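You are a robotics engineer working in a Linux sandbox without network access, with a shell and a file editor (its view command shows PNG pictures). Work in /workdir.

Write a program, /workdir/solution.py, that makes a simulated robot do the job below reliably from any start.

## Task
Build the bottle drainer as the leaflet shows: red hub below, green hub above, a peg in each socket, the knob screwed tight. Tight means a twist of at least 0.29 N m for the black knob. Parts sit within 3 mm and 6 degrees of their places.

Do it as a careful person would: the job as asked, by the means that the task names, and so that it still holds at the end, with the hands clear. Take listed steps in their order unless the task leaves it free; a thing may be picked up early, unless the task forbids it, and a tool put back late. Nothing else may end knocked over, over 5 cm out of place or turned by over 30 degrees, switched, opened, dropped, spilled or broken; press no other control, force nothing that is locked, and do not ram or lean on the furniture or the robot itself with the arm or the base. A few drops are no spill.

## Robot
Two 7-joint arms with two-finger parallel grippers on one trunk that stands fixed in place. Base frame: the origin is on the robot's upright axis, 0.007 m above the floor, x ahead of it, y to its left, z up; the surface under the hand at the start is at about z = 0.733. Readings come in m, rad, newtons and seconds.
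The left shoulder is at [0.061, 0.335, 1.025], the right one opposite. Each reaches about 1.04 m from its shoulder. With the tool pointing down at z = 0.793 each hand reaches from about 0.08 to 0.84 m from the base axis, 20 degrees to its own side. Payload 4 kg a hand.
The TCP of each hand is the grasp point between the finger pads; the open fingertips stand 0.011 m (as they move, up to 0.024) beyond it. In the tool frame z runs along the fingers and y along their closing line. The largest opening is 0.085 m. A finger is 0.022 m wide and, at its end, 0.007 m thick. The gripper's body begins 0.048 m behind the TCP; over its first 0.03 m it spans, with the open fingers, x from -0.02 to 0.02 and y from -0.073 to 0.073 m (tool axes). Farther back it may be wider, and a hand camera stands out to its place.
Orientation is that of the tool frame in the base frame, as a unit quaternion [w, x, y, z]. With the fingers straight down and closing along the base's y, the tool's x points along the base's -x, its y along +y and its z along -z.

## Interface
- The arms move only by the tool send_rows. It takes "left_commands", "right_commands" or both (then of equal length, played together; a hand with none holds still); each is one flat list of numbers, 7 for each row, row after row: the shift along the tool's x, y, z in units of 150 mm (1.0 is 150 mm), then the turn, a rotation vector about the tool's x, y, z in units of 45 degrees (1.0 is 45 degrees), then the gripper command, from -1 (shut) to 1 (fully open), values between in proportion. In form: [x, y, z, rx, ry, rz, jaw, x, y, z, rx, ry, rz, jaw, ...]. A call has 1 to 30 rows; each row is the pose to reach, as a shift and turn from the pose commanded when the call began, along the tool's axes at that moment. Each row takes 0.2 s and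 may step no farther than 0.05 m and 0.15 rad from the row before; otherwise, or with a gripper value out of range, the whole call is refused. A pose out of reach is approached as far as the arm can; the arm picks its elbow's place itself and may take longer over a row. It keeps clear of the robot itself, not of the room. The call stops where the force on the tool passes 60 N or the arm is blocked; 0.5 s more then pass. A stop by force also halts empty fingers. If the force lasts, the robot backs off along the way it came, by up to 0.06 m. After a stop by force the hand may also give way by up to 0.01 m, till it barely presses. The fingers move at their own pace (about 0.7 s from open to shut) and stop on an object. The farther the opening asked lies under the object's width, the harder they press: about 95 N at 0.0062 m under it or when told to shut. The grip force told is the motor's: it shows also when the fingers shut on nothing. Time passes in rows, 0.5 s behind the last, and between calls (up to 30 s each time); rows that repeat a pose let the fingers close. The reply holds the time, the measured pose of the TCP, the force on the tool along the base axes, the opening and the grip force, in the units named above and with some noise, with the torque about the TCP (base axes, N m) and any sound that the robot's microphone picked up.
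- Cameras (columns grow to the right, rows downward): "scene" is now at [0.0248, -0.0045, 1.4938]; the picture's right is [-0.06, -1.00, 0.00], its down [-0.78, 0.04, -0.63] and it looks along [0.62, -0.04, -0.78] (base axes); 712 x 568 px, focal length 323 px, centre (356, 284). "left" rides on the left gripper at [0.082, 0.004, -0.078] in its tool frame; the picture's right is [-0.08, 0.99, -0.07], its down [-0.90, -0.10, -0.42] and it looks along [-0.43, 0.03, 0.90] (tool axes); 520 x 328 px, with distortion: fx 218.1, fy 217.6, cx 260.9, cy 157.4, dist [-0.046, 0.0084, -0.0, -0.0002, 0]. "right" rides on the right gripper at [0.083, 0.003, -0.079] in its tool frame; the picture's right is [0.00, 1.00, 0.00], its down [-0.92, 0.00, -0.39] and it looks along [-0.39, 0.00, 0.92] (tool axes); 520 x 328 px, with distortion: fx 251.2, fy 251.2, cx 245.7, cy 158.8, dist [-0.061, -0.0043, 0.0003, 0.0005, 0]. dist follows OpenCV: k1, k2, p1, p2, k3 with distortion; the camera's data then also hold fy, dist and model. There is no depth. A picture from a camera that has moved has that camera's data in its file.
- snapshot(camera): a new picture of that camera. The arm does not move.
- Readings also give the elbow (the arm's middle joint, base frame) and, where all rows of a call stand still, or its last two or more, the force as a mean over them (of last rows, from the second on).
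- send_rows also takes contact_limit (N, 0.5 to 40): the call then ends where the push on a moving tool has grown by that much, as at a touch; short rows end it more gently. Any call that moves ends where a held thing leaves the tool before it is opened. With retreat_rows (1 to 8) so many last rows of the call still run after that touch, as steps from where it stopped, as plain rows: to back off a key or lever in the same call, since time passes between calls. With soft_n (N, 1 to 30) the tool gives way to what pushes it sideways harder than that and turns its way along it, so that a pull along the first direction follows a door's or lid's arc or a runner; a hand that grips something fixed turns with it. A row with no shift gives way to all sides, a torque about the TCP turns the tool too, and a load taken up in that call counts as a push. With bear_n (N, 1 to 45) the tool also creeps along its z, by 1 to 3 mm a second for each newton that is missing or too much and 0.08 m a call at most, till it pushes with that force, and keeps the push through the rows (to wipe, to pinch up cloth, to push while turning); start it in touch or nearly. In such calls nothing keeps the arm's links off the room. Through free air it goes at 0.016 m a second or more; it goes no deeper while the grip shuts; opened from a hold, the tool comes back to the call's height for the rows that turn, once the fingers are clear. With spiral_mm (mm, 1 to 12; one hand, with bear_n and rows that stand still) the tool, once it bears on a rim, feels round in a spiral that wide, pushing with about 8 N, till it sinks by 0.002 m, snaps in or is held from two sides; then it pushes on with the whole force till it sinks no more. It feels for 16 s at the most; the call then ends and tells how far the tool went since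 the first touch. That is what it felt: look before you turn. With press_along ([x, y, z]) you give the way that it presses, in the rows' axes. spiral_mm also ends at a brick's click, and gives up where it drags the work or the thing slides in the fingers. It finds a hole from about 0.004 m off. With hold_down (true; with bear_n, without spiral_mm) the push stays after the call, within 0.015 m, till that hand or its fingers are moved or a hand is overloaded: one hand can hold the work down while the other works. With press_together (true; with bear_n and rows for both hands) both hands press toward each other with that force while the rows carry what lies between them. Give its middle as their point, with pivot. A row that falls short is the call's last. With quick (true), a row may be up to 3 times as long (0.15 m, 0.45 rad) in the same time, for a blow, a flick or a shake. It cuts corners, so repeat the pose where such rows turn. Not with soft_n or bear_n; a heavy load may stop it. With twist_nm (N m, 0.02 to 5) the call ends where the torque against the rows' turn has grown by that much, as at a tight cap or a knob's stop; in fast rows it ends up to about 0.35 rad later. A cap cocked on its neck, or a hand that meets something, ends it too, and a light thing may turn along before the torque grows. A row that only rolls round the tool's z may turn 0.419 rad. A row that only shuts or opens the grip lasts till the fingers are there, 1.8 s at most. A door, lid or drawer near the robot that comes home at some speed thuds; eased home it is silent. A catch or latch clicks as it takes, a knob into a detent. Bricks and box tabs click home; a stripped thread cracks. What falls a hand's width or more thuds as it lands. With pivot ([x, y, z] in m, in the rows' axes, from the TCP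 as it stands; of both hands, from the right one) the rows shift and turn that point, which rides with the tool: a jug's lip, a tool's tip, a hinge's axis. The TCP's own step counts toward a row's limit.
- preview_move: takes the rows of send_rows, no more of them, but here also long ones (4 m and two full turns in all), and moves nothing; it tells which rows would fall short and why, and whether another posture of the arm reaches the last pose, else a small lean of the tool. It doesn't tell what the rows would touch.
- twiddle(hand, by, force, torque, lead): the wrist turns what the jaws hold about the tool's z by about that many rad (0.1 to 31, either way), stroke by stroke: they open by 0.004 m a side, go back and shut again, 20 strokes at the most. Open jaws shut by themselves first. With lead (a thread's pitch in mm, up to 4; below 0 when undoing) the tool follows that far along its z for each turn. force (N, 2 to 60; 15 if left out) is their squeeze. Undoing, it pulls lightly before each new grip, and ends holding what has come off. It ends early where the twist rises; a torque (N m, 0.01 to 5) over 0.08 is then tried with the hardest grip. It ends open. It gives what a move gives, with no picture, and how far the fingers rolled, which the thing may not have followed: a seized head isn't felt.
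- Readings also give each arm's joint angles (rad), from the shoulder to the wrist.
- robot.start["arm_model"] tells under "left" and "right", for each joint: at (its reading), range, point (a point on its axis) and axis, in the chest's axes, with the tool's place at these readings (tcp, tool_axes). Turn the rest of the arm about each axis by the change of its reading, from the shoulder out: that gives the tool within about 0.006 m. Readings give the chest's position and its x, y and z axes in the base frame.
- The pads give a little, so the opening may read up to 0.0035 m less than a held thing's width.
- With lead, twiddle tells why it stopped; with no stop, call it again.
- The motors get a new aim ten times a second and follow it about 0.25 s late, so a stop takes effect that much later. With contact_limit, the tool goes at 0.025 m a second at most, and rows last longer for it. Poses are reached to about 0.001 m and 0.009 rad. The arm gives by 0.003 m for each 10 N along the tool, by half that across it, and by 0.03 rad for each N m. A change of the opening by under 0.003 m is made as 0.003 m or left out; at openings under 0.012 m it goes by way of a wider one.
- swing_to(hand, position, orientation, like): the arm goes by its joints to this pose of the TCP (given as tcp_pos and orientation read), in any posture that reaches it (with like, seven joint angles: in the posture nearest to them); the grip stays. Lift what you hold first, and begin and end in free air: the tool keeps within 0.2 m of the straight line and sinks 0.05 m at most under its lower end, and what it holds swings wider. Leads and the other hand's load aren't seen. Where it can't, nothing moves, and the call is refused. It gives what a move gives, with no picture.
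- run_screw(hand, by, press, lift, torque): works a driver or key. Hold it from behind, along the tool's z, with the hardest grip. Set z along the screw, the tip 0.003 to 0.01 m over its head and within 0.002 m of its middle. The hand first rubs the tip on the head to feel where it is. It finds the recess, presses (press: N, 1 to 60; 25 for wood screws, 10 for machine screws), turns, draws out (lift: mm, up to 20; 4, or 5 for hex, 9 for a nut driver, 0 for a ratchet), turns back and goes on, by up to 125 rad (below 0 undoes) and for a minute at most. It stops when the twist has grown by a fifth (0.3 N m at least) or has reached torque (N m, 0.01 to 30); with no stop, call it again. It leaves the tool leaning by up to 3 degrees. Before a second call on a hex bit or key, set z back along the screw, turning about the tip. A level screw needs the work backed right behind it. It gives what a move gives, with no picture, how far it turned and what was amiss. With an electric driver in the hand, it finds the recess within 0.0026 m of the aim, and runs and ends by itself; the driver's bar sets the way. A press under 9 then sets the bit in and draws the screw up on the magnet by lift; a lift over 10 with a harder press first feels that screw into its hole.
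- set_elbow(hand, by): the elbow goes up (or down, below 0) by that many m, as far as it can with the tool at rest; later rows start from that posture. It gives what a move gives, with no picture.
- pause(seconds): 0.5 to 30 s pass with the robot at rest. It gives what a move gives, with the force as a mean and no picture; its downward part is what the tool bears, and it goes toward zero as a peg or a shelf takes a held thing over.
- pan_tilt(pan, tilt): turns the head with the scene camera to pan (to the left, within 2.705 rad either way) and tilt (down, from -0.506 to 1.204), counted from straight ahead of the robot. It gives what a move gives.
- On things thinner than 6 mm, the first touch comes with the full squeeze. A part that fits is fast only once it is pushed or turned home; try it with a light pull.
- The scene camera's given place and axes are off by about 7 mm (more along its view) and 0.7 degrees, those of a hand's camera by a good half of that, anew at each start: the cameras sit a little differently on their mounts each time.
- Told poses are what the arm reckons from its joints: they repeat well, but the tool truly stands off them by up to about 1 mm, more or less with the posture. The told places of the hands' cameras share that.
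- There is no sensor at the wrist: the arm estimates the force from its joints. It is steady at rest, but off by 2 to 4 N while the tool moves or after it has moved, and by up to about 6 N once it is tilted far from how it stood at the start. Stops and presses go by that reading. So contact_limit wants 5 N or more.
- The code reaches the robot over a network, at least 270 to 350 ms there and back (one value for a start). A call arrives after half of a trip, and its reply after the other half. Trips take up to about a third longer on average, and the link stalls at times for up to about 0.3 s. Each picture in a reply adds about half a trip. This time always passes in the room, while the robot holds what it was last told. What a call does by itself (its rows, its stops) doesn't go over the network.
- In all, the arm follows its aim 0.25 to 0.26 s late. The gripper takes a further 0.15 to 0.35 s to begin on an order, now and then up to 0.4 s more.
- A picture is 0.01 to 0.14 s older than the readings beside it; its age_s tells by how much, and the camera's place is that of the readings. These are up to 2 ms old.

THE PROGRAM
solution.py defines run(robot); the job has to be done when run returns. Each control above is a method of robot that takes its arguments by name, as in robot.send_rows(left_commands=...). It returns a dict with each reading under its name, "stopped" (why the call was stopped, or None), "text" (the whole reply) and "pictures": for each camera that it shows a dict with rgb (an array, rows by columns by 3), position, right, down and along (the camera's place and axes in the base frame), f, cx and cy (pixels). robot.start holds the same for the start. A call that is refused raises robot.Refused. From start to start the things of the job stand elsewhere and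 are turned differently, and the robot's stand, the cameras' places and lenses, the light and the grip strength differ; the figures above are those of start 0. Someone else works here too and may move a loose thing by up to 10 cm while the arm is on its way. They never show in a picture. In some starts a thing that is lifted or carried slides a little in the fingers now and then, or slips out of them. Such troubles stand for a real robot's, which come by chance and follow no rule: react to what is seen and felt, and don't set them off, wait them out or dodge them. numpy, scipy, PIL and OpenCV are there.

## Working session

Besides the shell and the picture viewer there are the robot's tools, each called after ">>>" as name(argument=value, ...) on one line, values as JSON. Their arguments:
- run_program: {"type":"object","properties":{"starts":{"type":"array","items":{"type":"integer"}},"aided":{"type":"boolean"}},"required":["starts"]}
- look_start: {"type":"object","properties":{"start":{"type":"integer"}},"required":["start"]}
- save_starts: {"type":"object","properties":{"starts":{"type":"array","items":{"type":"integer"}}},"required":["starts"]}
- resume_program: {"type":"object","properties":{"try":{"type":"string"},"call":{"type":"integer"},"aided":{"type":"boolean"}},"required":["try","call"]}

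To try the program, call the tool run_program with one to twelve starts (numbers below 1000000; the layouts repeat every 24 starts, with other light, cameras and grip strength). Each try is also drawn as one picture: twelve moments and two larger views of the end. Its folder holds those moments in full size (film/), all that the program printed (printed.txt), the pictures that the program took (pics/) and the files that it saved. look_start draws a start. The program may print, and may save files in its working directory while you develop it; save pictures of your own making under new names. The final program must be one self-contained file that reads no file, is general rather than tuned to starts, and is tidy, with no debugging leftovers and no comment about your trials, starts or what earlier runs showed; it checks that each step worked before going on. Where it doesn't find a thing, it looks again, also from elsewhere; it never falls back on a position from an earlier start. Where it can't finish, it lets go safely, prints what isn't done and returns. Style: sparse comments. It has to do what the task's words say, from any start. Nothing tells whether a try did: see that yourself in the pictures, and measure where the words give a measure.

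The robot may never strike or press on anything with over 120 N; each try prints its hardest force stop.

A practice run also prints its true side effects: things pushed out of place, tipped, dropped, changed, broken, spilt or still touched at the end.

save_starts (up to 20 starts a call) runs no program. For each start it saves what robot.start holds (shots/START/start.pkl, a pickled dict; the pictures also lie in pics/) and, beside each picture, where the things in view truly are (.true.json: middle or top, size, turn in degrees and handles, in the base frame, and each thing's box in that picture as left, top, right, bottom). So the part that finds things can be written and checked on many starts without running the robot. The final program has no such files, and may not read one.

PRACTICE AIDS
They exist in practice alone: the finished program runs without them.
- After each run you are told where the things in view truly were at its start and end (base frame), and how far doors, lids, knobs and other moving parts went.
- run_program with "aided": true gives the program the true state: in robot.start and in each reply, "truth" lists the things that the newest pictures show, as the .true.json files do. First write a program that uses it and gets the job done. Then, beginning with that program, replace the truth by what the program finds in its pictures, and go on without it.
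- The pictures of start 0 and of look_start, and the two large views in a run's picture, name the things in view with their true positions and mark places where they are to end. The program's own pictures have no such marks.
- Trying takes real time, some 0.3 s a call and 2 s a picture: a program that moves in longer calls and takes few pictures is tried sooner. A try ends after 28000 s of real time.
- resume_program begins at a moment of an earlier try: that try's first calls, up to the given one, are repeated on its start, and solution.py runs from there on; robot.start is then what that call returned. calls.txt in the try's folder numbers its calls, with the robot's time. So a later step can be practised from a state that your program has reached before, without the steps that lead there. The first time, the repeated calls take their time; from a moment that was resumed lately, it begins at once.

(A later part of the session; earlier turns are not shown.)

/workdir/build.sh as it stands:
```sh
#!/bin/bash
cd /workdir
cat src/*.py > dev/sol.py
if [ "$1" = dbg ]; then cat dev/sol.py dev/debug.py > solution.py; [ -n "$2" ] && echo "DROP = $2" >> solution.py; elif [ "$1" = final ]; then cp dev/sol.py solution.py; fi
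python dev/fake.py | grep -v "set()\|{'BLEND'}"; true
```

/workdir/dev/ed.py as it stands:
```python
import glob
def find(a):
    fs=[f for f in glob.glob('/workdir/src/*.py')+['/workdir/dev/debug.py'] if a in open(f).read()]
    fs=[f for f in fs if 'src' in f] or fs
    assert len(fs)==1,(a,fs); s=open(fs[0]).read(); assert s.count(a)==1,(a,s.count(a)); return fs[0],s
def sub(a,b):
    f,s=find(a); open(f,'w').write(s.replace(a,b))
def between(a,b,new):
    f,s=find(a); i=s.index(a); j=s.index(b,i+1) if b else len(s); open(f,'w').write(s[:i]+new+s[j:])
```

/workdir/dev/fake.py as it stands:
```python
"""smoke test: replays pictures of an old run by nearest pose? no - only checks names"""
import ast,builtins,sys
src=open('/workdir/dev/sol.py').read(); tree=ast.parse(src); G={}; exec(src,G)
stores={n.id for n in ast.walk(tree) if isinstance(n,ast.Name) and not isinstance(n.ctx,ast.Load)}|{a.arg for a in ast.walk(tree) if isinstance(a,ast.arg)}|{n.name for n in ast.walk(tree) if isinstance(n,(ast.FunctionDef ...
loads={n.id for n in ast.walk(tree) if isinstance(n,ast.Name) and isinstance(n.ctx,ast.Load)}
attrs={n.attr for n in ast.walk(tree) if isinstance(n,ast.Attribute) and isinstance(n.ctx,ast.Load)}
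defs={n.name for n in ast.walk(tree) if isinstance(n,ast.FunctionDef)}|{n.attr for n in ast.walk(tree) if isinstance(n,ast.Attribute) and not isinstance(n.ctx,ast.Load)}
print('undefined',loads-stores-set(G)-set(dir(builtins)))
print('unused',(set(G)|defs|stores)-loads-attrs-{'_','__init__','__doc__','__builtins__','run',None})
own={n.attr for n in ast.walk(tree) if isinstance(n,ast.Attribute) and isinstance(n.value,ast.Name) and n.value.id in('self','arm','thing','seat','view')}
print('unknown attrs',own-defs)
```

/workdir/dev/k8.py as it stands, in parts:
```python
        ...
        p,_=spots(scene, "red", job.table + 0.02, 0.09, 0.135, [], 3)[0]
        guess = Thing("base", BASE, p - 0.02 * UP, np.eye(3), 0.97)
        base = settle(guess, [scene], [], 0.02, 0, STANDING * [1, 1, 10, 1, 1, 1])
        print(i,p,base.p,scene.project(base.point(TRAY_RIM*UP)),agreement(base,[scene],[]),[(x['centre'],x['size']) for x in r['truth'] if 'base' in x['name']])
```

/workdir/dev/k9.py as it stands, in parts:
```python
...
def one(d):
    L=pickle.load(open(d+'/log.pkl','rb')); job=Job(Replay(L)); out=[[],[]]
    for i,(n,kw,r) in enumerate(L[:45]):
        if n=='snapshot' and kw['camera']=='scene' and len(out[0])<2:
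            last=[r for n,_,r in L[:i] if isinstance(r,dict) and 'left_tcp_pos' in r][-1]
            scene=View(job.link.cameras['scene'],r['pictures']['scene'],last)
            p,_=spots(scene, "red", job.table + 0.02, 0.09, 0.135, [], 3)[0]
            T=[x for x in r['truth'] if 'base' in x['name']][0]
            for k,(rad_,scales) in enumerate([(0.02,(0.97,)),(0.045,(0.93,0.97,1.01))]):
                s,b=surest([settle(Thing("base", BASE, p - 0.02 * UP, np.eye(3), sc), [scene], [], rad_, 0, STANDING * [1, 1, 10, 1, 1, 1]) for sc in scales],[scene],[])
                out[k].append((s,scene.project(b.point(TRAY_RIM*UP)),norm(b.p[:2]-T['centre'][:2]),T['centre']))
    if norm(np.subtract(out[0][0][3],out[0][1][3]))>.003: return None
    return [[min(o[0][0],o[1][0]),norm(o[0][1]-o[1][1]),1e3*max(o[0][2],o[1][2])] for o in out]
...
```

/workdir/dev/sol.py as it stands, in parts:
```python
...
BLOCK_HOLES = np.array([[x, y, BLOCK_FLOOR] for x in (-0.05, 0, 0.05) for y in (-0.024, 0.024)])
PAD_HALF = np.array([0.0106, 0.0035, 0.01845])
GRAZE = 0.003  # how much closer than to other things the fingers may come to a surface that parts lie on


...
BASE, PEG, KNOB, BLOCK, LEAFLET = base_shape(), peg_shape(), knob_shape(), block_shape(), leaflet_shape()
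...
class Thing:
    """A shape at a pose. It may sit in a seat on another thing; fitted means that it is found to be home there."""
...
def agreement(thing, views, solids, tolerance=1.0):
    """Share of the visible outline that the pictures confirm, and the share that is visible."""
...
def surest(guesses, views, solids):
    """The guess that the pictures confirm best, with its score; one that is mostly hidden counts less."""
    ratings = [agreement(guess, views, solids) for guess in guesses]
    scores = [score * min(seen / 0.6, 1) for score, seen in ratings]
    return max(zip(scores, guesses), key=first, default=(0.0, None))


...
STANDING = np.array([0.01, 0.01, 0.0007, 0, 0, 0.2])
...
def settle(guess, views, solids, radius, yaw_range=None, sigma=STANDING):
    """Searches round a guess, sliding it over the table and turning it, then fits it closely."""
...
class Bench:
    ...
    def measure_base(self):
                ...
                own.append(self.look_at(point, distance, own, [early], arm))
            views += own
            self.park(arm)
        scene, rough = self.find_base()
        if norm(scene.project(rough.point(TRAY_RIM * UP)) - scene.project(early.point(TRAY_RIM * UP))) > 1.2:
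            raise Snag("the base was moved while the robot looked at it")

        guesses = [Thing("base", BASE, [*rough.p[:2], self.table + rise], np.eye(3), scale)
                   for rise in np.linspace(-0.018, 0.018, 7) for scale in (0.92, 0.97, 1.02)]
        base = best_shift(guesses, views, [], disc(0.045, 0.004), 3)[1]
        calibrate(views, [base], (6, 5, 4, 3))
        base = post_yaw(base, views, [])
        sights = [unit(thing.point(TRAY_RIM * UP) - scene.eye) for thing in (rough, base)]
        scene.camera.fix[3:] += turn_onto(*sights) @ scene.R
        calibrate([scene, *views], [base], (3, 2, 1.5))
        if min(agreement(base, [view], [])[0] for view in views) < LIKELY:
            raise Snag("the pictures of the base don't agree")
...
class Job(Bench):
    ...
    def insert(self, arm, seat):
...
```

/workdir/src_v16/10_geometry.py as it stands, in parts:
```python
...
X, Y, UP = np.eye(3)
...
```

```bash
cd /workdir && python - <<'E'
import sys; sys.path.insert(0,'dev')
from ed import *
sub('''                guess = Thing("base", BASE, p - 0.02 * UP, np.eye(3), 0.97)
                base = settle(guess, [scene], [], 0.02, 0, STANDING * [1, 1, 10, 1, 1, 1])
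                if agreement(base, [scene], [])[0] > 0.45:
''','''                guesses = [Thing("base", BASE, p - 0.02 * UP, np.eye(3), scale) for scale in SCALES]
                fits = [settle(guess, [scene], [], 0.045, 0, STANDING * [1, 1, 10, 1, 1, 1]) for guess in guesses]
                score, base = surest(fits, [scene], [])
                if score > 0.45:
''')
sub('''for scale in (0.92, 0.97, 1.02)]''','''for scale in SCALES]''')
sub('''PAD_HALF = np.array([0.0106, 0.0035, 0.01845])
''','''PAD_HALF = np.array([0.0106, 0.0035, 0.01845])
SCALES = 0.92, 0.97, 1.02  # first guesses at the parts' size
''')
E
./build.sh; sed -i 's/(0.93,0.97,1.01)/SCALES/' dev/k9.py; (cd dev; OMP_NUM_THREADS=1 timeout 570 python k9.py | tail -3); cat src/10_geometry.py
```

```text
[[ 0.6978  0.7196  0.7619  0.8227  0.8543]
 [ 0.0088  0.0139  0.0275  0.0852  0.1737]
 [ 2.7931  3.9659 12.5685 27.0698 32.6726]]
"""Builds the bottle drainer: red hub, six pegs, green hub, six pegs, knob."""
from collections import Counter
from contextlib import suppress
from functools import cached_property
from itertools import combinations_with_replacement, product
from operator import itemgetter

import cv2
import numpy as np
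from scipy.spatial.transform import Rotation

HANDS = ("left", "right")
X, Y, UP = np.eye(3)
DOWN = np.diag([-1.0, 1.0, -1.0])
rad = np.radians
norm = np.linalg.norm
first = itemgetter(0)


# ---------------------------------------------------------------- geometry

def unit(v):
    v = np.asarray(v, float)
    return v / np.maximum(norm(v, axis=-1, keepdims=True), 1e-12)


def rot(vector):
    return Rotation.from_rotvec(vector).as_matrix()


def rotvec(matrix):
    return Rotation.from_matrix(matrix).as_rotvec()


def about(axis, angle):
    return rot(np.multiply.outer(angle, axis))


def heading(angle):
    return np.stack([np.cos(angle), np.sin(angle), np.zeros_like(angle)], -1)


def wrap(angle, period=2 * np.pi):
    return (angle + period / 2) % period - period / 2


def angle_between(a, b):
    return np.arccos(np.clip(np.sum(a * b, -1), -1, 1))


def turn_onto(a, b):
    """Rotation vector of the shortest turn from direction a to direction b."""
    return unit(np.cross(a, b)) * angle_between(a, b)[..., None]


def slab(origin, direction, half):
    direction = np.where(np.abs(direction) < 1e-12, 1e-12, direction)
    a, b = (-half - origin) / direction, (half - origin) / direction
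    return np.minimum(a, b), np.maximum(a, b)


class Cylinder:
    def __init__(self, a, b, radius):
        self.a, self.b, self.radius = np.asarray(a, float), np.asarray(b, float), radius
        self.centre = (self.a + self.b) / 2
        self.half = norm(self.b - self.a) / 2
        self.axis = (self.b - self.centre) / self.half
        self.bound = np.hypot(self.half, radius)

    def placed(self, p, R, scale=1.0):
        return Cylinder(p + R @ self.a * scale, p + R @ self.b * scale, self.radius * scale)

    def distance(self, points):
        d = points - self.centre
        along = d @ self.axis
        radial = np.sqrt(np.maximum(np.einsum("...i,...i", d, d) - along ** 2, 0)) - self.radius
        axial = np.abs(along) - self.half
        return np.where((radial > 0) & (axial > 0), np.sqrt(radial ** 2 + axial ** 2), np.maximum(radial, axial))

    def hides(self, points, eye, skin):
        o, d = points - self.centre, eye - points
        oz, dz = o @ self.axis, d @ self.axis
        a = np.einsum("ij,ij->i", d, d) - dz ** 2 + 1e-12
        b = np.einsum("ij,ij->i", o, d) - oz * dz
        disc = b * b - a * (np.einsum("ij,ij->i", o, o) - oz ** 2 - (self.radius - skin) ** 2)
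        root = np.sqrt(np.maximum(disc, 0))
        enter, leave = slab(oz, dz, self.half - skin)
        enter, leave = np.maximum(enter, (-b - root) / a), np.minimum(leave, (-b + root) / a)
        return np.minimum(leave, 1) > np.maximum(enter, 0)

    def outline(self, eye, count):
        """Points and tangents of the two silhouette lines."""
        d = eye - self.centre
        d = d - self.axis * (d @ self.axis)
        c = min(self.radius / max(norm(d), 1e-9), 1.0)
        d = unit(d) * self.radius
        side = np.cross(self.axis, d) * np.sqrt(1 - c * c)
        points, tangents = line(self.a + c * d, self.b + c * d, count)
        return np.vstack([points + side, points - side]), np.vstack([tangents, tangents])


class Box:
    def __init__(self, centre, half, R=np.eye(3)):
        self.centre, self.half, self.R = np.asarray(centre, float), np.asarray(half, float), R
        self.bound = norm(half)

    def placed(self, p, R, scale=1.0):
        return Box(p + R @ self.centre * scale, self.half * scale, R @ self.R)

    def distance(self, points):
        d = np.abs((points - self.centre) @ self.R) - self.half
        outside = np.maximum(d, 0)
        deepest = np.maximum(np.maximum(d[..., 0], d[..., 1]), d[..., 2])
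        return np.sqrt(np.einsum("...i,...i", outside, outside)) + np.minimum(deepest, 0)

    def hides(self, points, eye, skin):
        enter, leave = slab((points - self.centre) @ self.R, (eye - points) @ self.R, self.half - skin)
        return np.minimum(leave.min(1), 1) > np.maximum(enter.max(1), 0)


def hidden(points, eye, solids, skin=0.0004):
    mask = np.zeros(len(points), bool)
    if len(points) == 0:
        return mask
    middle = points.mean(0)
    spread = norm(points - middle, axis=1).max()
    sight = eye - middle
    for solid in solids:
        offset = solid.centre - middle
        if norm(offset - sight * min(max(offset @ sight / (sight @ sight), 0), 1)) < spread + solid.bound:
            mask |= solid.hides(points, eye, skin)
    return mask


def line(a, b, count):
    steps = np.arange(1, count + 1) / (count + 1)
    return a + np.outer(steps, b - a), np.tile(unit(b - a), (count, 1))


def circle(centre, radius, count, axis=UP):
    spokes = heading(np.arange(count) * 2 * np.pi / count) @ rot(turn_onto(UP, axis)).T
    return centre + radius * spokes, np.cross(axis, spokes)


def loop(corners, count):
    return [line(a, b, count) for a, b in zip(corners, np.roll(corners, -1, 0))]


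def polygon(height, radius, sides, phase=0.0):
    return height * UP + radius * heading(phase + np.arange(sides) * 2 * np.pi / sides)
```

```bash
cd /workdir && cat src/50_planning.py
```

```text
# ---------------------------------------------------------------- reach and clearance

UPPER_ARM, FOREARM, HAND_LENGTH, ELBOW_OUT = 0.4207, 0.3143, 0.3095, rad(20)
JOINT_SIGNS = {"left": np.array([-1, 1, 1, 1, 1, 1, 1]), "right": np.array([1, 1, -1, 1, -1, 1, -1])}
WIDE_OPEN, STAND_OFF, HOVER = 0.085, 0.065, 0.022
OPENINGS = {PEG: 0.03, KNOB: 0.065, RED_HUB: 0.072, GREEN_HUB: 0.072}
BLOCKED = 100.0


def attitude(lean, roll):
    """The tool rolled about the vertical and then leant by a level rotation vector."""
    return rot(lean) @ about(UP, roll) @ DOWN


def to_node(p, R):
    """A pose as place, lean and roll, in which routes run straight."""
    lean = turn_onto(-UP, R[:, 2])
    level = rot(-lean) @ R
    return np.array([*p, *lean[:2], np.arctan2(-level[1, 0], -level[0, 0])])


def from_nodes(nodes):
    return nodes[:, :3], attitude(nodes[:, 3:6] * [1, 1, 0], nodes[:, 5])


def ramp(value, easy, limit):
    return np.maximum((value - easy) / (limit - easy), 0)


def penalty(share):
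    """Cost of using up that share of a margin."""
    return share ** 2 + BLOCKED * share * (share > 1)


class Posture:
    """The arm's likely posture for an array of tool poses, with the elbow up and a little outward."""

    def __init__(self, shoulder, P, R):
        self.shoulder, self.wrist = shoulder, P - HAND_LENGTH * R[..., 2]
        self.span, forward = norm(self.wrist - shoulder, axis=-1), unit(self.wrist - shoulder)
        left = unit(np.cross(UP, forward))
        out = np.cos(ELBOW_OUT) * np.cross(forward, left) + np.sin(ELBOW_OUT) * np.sign(shoulder[1]) * left
        along = ((self.span ** 2 + UPPER_ARM ** 2 - FOREARM ** 2) / (2 * self.span))[..., None]
        self.upper = along * forward + np.sqrt(np.maximum(UPPER_ARM ** 2 - along ** 2, 0)) * out
        self.fore, self.hinge = unit(self.wrist - shoulder - self.upper), np.cross(out, forward)
        W = np.stack([np.cross(self.hinge, self.fore), self.hinge, self.fore], -2) @ R * [-1, -1, 1]
        self.bend = np.arccos(np.clip(W[..., 2, 2], -1, 1))
        self.swing = np.arctan2(W[..., 1, 2], W[..., 0, 2])
        self.spin = wrap(np.arctan2(W[..., 1, 0] - W[..., 0, 1], W[..., 0, 0] + W[..., 1, 1]) - self.swing)

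    def unwind(self, swing, spin):
        """Makes the wrist joints continuous along the last axis, beginning near the given ones."""
        roll, own = np.unwrap(self.swing + self.spin), np.unwrap(self.swing, period=np.pi)
        roll += 2 * np.pi * np.round((swing + spin - roll[..., :1]) / (2 * np.pi))
        self.swing = own + np.pi * np.round((swing - own[..., :1]) / np.pi)
        self.spin = roll - self.swing

    def strain(self):
        """How much of the margin to each of the arm's limits is used up."""
        from_trunk = np.minimum(*(norm((self.wrist - point)[..., :2], axis=-1) for point in (0, self.shoulder)))
        return np.array([ramp(self.span, 0.66, 0.725), ramp(self.span, 0.34, 0.26), ramp(from_trunk, 0.28, 0.17),
                         ramp(self.bend, 1.7, 1.99), ramp(self.bend, 0.5, -0.1),
                         ramp(np.abs(self.swing), 1.0, 2.9), ramp(np.abs(self.spin), 2.2, 2.95)])

    def joints(self, hand):
        turn, tip = np.arctan2(self.upper[1], self.upper[0]), angle_between(UP, unit(self.upper))
        x, y, _ = self.hinge @ about(UP, turn) @ about(Y, tip)
        elbow = angle_between(unit(self.upper), self.fore)
        return JOINT_SIGNS[hand] * [turn, tip, np.arctan2(-x, y), elbow, self.swing, self.bend, self.spin]


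def hand_spheres(width):
    """The gripper, its camera and the wrist as rows of x, y, z and radius in the tool frame."""
    tip, y = fingertip(width), width / 2
    side = [(x, y + 0.0035, tip - back, 0.004) for x in (-0.007, 0.007) for back in (0.004, 0.014, 0.024, 0.034)]
    side += [(0, y + 0.0035, tip - 0.004, 0.004), (0, y + 0.009, tip - 0.018, 0.008), (0, y + 0.012, tip - 0.032, 0.01),
             (0, y + 0.016, tip - 0.048, 0.015), (0, y + 0.025, tip - 0.06, 0.016), (0, 0.043 + 0.3 * y, -0.064, 0.02),
             (0.013, 0.018, -0.055, 0.008), (-0.013, 0.018, -0.055, 0.008), (0.056, 0.03, -0.16, 0.024)]
    middle = [(0.013, 0, -0.055, 0.008), (-0.013, 0, -0.055, 0.008), (0, 0, -0.1, 0.04), (0.082, 0, -0.08, 0.014),
              (0.09, 0, -0.1, 0.03), (0.05, 0, -0.125, 0.025)]
    middle += [(0, 0, z, 0.05) for z in np.linspace(-0.145, -HAND_LENGTH, 5)]
    return np.vstack([side, np.array(side) * [1, -1, 1, 1], middle])


def thing_spheres(thing):
    """A carried part as spheres, with one more under its foot in case it slides."""
    rows = [(*thing.point(-0.008 * UP), PEG_RADIUS)]
    for rod in thing.bulk:
        inset = min(rod.radius / 2, rod.half) * rod.axis
        count = max(int(rod.half / rod.radius) + 1, 2)
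        rows += [(*p, 1.1 * rod.radius) for p in np.linspace(rod.a + inset, rod.b - inset, count)]
    return np.array(rows)


class Room:
    """What stands in the way: the table top, groups of known solids and clutter of uncertain size."""

    def __init__(self, table, groups, clutter):
        self.table, self.groups = table, groups + [[solid] for solid in clutter]
        self.caps = np.array([np.inf] * (1 + len(groups)) + [1.0] * len(clutter))[:, None]

    def gaps(self, P, R, spheres, far=0.06):
        """The least gap from the spheres to the table and to each group, at each pose."""
        centres = (P[..., None, :] + spheres[:, :3] @ np.swapaxes(R, -1, -2)).reshape(-1, 3)
        radii, squares = np.resize(spheres[:, 3], len(centres)), np.einsum("ij,ij->i", centres, centres)
        layers = [(centres[:, 2] - radii - self.table + GRAZE).reshape(-1, len(spheres)).min(1)]
        for solids in self.groups:
            middle = np.mean([s.centre for s in solids], 0)
            bound = max(norm(s.centre - middle) + s.bound for s in solids) + far
            near = np.flatnonzero(squares - centres @ (2 * middle) + middle @ middle < (radii + bound) ** 2)
            layer = np.full(len(layers[0]), far)
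            if len(near):
                points = centres[near]
                distances = np.min([solid.distance(points) for solid in solids], 0)
                np.minimum.at(layer, near // len(spheres), distances - radii[near])
            layers.append(layer)
        return np.reshape(layers, (-1,) + P.shape[:-1])

    def crowding(self, P, R, spheres, wanted=0.02, least=0.003):
        """Cost of the tightest place along the first axis of P."""
        return np.minimum(penalty(ramp(self.gaps(P, R, spheres).min(1), wanted, least)), self.caps).sum(0)


class Route:
    """A clear way between two poses over two via points, improved by random trial."""

    KNOTS = np.concatenate([np.arange(12) / 12, 1 + np.arange(24) / 24, 2 + np.arange(13) / 12])
    BLEND = np.array([np.maximum(1 - np.abs(k - np.arange(4)), 0) for k in KNOTS])

    def __init__(self, room, spheres, shoulder, wrist, start, goal, rng):
        self.room, self.spheres, self.shoulder, self.wrist = room, spheres, shoulder, wrist
        a, b = to_node(*start), to_node(*goal)
        b[5] = a[5] + wrap(b[5] - a[5])
        ends = [b + [0, 0, 0, 0, 0, 2 * np.pi * k] for k in (0, 1, -1)]
        rises = np.outer([0, 0.04, 0.08, 0.14, 0.2], [0, 0, 1, 0, 0, 0])
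        tries = np.array([[a, (a + t * (end - a) + rise) * lean, (end - t * (end - a) + rise) * lean, end]
                          for end in ends for rise in rises for t in (0.05, 0.3)
                          for lean in (1, [1, 1, 1, 0.3, 0.3, 1])])
        for rounds in range(14):
            costs = self.rate(tries)
            order = np.argsort(costs)
            self.cost, self.nodes = costs[order[0]], self.BLEND @ tries[order[0]]
            if self.clear and (rounds >= 3 or self.cost < 1):
                break
            tries = np.tile(tries[order[:6]], (8, 1, 1))
            size = rng.choice([0.15, 0.4, 1.0], (42, 1, 1)) * [0.08, 0.08, 0.08, 0.3, 0.3, 0.6]
            tries[6:, 1:3] += rng.normal(size=(42, 2, 6)) * size

    @property
    def clear(self):
        return self.cost < BLOCKED

    def rate(self, tries):
        nodes = self.BLEND @ tries
        P, R = from_nodes(nodes.reshape(-1, 6))
        P, R = P.reshape(len(tries), -1, 3), R.reshape(len(tries), -1, 3, 3)
        gone = np.cumsum(norm(np.diff(nodes, axis=1, prepend=nodes[:, :1]) * [1, 1, 1, 0.2, 0.2, 0.08], axis=2), 1)
        posture = Posture(self.shoulder, P, R)
        posture.unwind(*self.wrist)
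        strain = posture.strain()
        strain /= np.maximum(strain[..., :1] + 0.03, 1)
        gaps = self.room.gaps(P, R, self.spheres)
        least = np.minimum(gaps[..., :1] + 0.1 * gone, gaps[..., -1:] + 0.1 * (gone[:, -1:] - gone)) - 0.002
        least = np.minimum(least, 0.015)
        shares = np.vstack([strain, ramp(gaps, least + 0.025, least)])
        worst = shares.max(2)
        return gone[:, -1] + 2 * (shares ** 2).mean(2).sum(0) + BLOCKED * (worst * (worst > 1)).sum(0)

    def poses(self, step, turn):
        """The route cut into rows no longer than that."""
        P, R = from_nodes(self.nodes)
        turns = norm(rotvec(R[1:] @ R[:-1].transpose(0, 2, 1)), axis=1)
        time = np.cumsum([0, *np.maximum(norm(np.diff(P, axis=0), axis=1) / step, turns / turn) + 1e-9])
        ticks = np.linspace(0, time[-1], int(time[-1]) + 2)[1:]
        return from_nodes(np.column_stack([np.interp(ticks, time, column) for column in self.nodes.T]))


class Grips:
    """Tool poses in a thing's own frame, each with a cost, and how wide the jaws stand on the way there."""

    def __init__(self, p, R, cost, opening):
        self.p, self.R, self.cost, self.opening = np.array(p), np.array(R), np.array(cost, float), opening

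    @classmethod
    def on_axis(cls, rows, opening):
        """Rows of height, distance short of the axis, tilt and turn (degrees) and cost."""
        height, short, tilt, turn, cost = np.array(rows, float).T
        R = about(UP, rad(turn)) @ about(Y, -rad(tilt)) @ DOWN
        return cls(np.outer(height, UP) - short[:, None] * R[:, :, 2], R, cost, opening)

    @classmethod
    def holding(cls, held):
        return cls([-held.p @ held.R], [held.R.T], [0], OPENINGS[held.shape])

    @classmethod
    def on_lying_peg(cls, peg, depth, opening):
        """From the side, with the pads' lowest corner that far past the peg's axis."""
        rows = []
        for tilt, inset, less in product([*range(20, 91, 10), -50, -70], (0.012, 0.025, 0.05), (0, 0.0015)):
            sin, cos = abs(np.sin(rad(tilt))), np.cos(rad(tilt))
            height = PEG_LENGTH * peg.scale - inset + ((depth - less) * cos - PAD_HALF[0]) / sin
            short = fingertip(2 * PEG_RADIUS) - (depth - less - PAD_HALF[0] * cos) / sin
            cost = ((abs(tilt) - 45) / 25) ** 2 + (tilt < 0) + 20 * abs(inset - 0.025) + 3 * (less > 0)
            rows.append((height, short, tilt, 0, cost))
        return cls.on_axis(rows, opening)


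def grips_for(thing):
    """The grips that suit a part; one that has fallen over may also be taken from the side."""
    top = thing.shape.height * thing.scale
    if thing.shape is PEG and thing.fallen:
        return Grips.on_lying_peg(thing, 0.75 * PEG_RADIUS, 0.02)
    if thing.shape is PEG:
        rows = [(top - 0.02, 0, tilt, 0, ((tilt - 12) / 50) ** 2 + (not -35 < tilt < 55))
                for tilt in range(-70, 71, 10)]
    elif thing.shape is KNOB:
        rows = [(top - 0.008, 0.011, tilt, 22.5, (tilt / 25) ** 2) for tilt in range(-50, 51, 10)]
        rows += [(top - 0.013, 0.019, tilt, 22.5, 1 + abs(tilt) / 60) for tilt in range(-180, 180, 15)
                 if thing.fallen and abs(tilt) > 40]
    else:
        tilts = [-55, -48, -20, 0, 15, 30, 42, 48, 55] + [-85, -70, 65, 75, 85, 95] * thing.fallen
        flat = np.degrees(BORES[thing.shape])
        rows = [(top - 0.018 - min(abs(tilt), 110 - abs(tilt)) / 25000, 0.006, tilt, flat + turn,
                 ((tilt - 20) / 70) ** 2 + 0.5 * (tilt < 0) + 0.6 * (turn > 0))
                for tilt in tilts for turn in (0, 15, 30, 45)]
    return Grips.on_axis(rows, OPENINGS[thing.shape])


class Station:
    """All ways to grip a part where it is, or is to be, in the seat given or loose, and to take it clear."""

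    def __init__(self, thing, seat, grips, room, shoulders, period, travel=None):
        self.thing, self.seat, self.opening = thing, seat, grips.opening
        spins = thing.R @ about(UP, np.arange(0, 6.28, period or rad(15)))
        P, self.R = thing.p + np.einsum("kij,gj->gki", spins, grips.p), spins @ grips.R[:, None]
        back = -STAND_OFF * self.R[..., 2]
        if travel is None:
            travel = (HOVER + seat.depth) * seat.way_out if seat else 0.014 * UP + 0.4 * back
        self.stops = np.array([P + d for d in (back, 0, travel, back / 2, back / 4, travel / 3, 2 * travel / 3)])
        to_screw = thing.shape is KNOB and seat is not None and seat.host is not TABLE
        self.cost, self.spin = {}, {}
        for arm, shoulder in shoulders.items():
            posture = Posture(shoulder, self.stops[:3], self.R)
            torn = (np.ptp(posture.spin, axis=0) > 2) | (np.ptp(posture.swing, axis=0) > 2)
            self.cost[arm] = penalty(posture.strain().max(1)).sum(0) + BLOCKED * torn
            self.spin[arm] = posture.spin[1] + posture.swing[1]
            if to_screw:
                stroke = 2 * np.pi * np.mean(self.cost[arm] < BLOCKED, 1, keepdims=True)
                too_oblique = angle_between(self.R[..., 2], -UP) > rad(33)
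                self.cost[arm] += 3 * penalty(1.25 / np.maximum(stroke, 1)) + BLOCKED * too_oblique
        useful = np.min(list(self.cost.values()), 0) < BLOCKED
        if useful.any():
            crowding = 2 * room.crowding(self.stops[:, useful], self.R[useful], hand_spheres(self.opening))
            for cost in self.cost.values():
                cost[useful] += crowding

    def poses(self, grip, spin):
        """Tool poses: stood off, gripping, and with the thing taken clear."""
        return [(p, self.R[grip, spin]) for p in self.stops[:3, grip, spin]]


def viewpoints(arm, room, solids, point, distance, along, unlike):
    """Tool poses from which the hand's camera sees the point roughly along a direction, but unlike the given views."""
    leans, rolls = disc(rad(45), rad(15)) + turn_onto(-UP, along), rad(np.arange(0, 360, 20))
    R = attitude(np.repeat(leans, len(rolls), 0), np.tile(rolls, len(leans)))
    sight = R @ arm.camera.axes @ unit([0, -0.15, 1])
    P = point - distance * sight - R @ arm.camera.eye
    posture = Posture(arm.shoulder, P, R)
    cost = 2 * penalty(posture.strain()).sum(0) + penalty(ramp(room.gaps(P, R, arm.spheres), 0.06, 0.035)).sum(0)
    cost += 0.3 * norm(P - arm.aim[0], axis=1) + 0.05 * np.abs(posture.swing + posture.spin - sum(arm.wrist))
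    cost += ramp(angle_between(sight, along), rad(40), rad(65)) ** 2
    cost += 3 * hidden(point - distance * sight, point, solids)
    for view in unlike:
        cost += np.exp(-(angle_between(sight, unit(point - view.eye)) / 0.6) ** 2)
        cost += np.exp(-angle_between(R[:, :, 1], view.R[:, 0]) ** 2)
    return [(cost[i], arm, (P[i], R[i])) for i in np.argsort(cost)[:40:5] if cost[i] < BLOCKED]


def transfers(sources, goals, grips):
    """Cost, arm, grip, source, its spin, goal and its spin for all workable pairs, the cheapest first."""
    found = []
    for source, goal, arm in [(source, goal, arm) for source in sources for goal in goals for arm in source.cost]:
        fetch = source.cost[arm] + 0.05 * np.abs(source.spin[arm] - sum(arm.wrist)) + grips.cost[:, None]
        turning = 0.08 * np.abs(source.spin[arm][:, :, None] - goal.spin[arm][:, None])
        for grip, cost in enumerate(fetch[:, :, None] + goal.cost[arm][:, None] + turning):
            taken, left = np.unravel_index(cost.argmin(), cost.shape)
            if cost.min() < BLOCKED:
                found.append((cost.min(), arm, grip, source, taken, goal, left))
    return sorted(found, key=first)
```

```bash
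cd /workdir && cp -r src src_v17 && ./build.sh final && awk 'length>120' solution.py; grep -n "truth\|pickle\|open(\|note(" solution.py; grep -n "#" solution.py | cut -c1-150; python -c "import ast;ast.parse(open('solution.py').read())"; python -m pyflakes solution.py 2>/dev/null; wc -l solution.py; md5sum solution.py
```

```text
20:# ---------------------------------------------------------------- geometry
153:# ---------------------------------------------------------------- the parts, at nominal size
164:SCALES = 0.92, 0.97, 1.02  # first guesses at the parts' size
165:GRAZE = 0.003  # how much closer than to other things the fingers may come to a surface that parts lie on
401:# ---------------------------------------------------------------- pictures and edge fitting
678:# ---------------------------------------------------------------- finding things
683:# how freely a fit may shift and turn a thing
690:# colour, height at which it shows, radius of the patch, radius of its surroundings
841:        doubt = 0.08 * (thing.shape is PEG)  # many a straight edge looks like one
943:# ---------------------------------------------------------------- reach and clearance
1234:# ---------------------------------------------------------------- moving the arms
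1374:# ---------------------------------------------------------------- keeping track of the table
1562:        blurred = whole.shape is KNOB  # its rounded rim may shine
1654:# ---------------------------------------------------------------- the job
1923:        down = unit(0.22 * unit((arm.shoulder - centre) * [1, 1, 0]) - UP)  # a pressing arm gives outward
2112 solution.py
4c3ad060fe2d061f9ff7ecb8a4cc1217  solution.py
```

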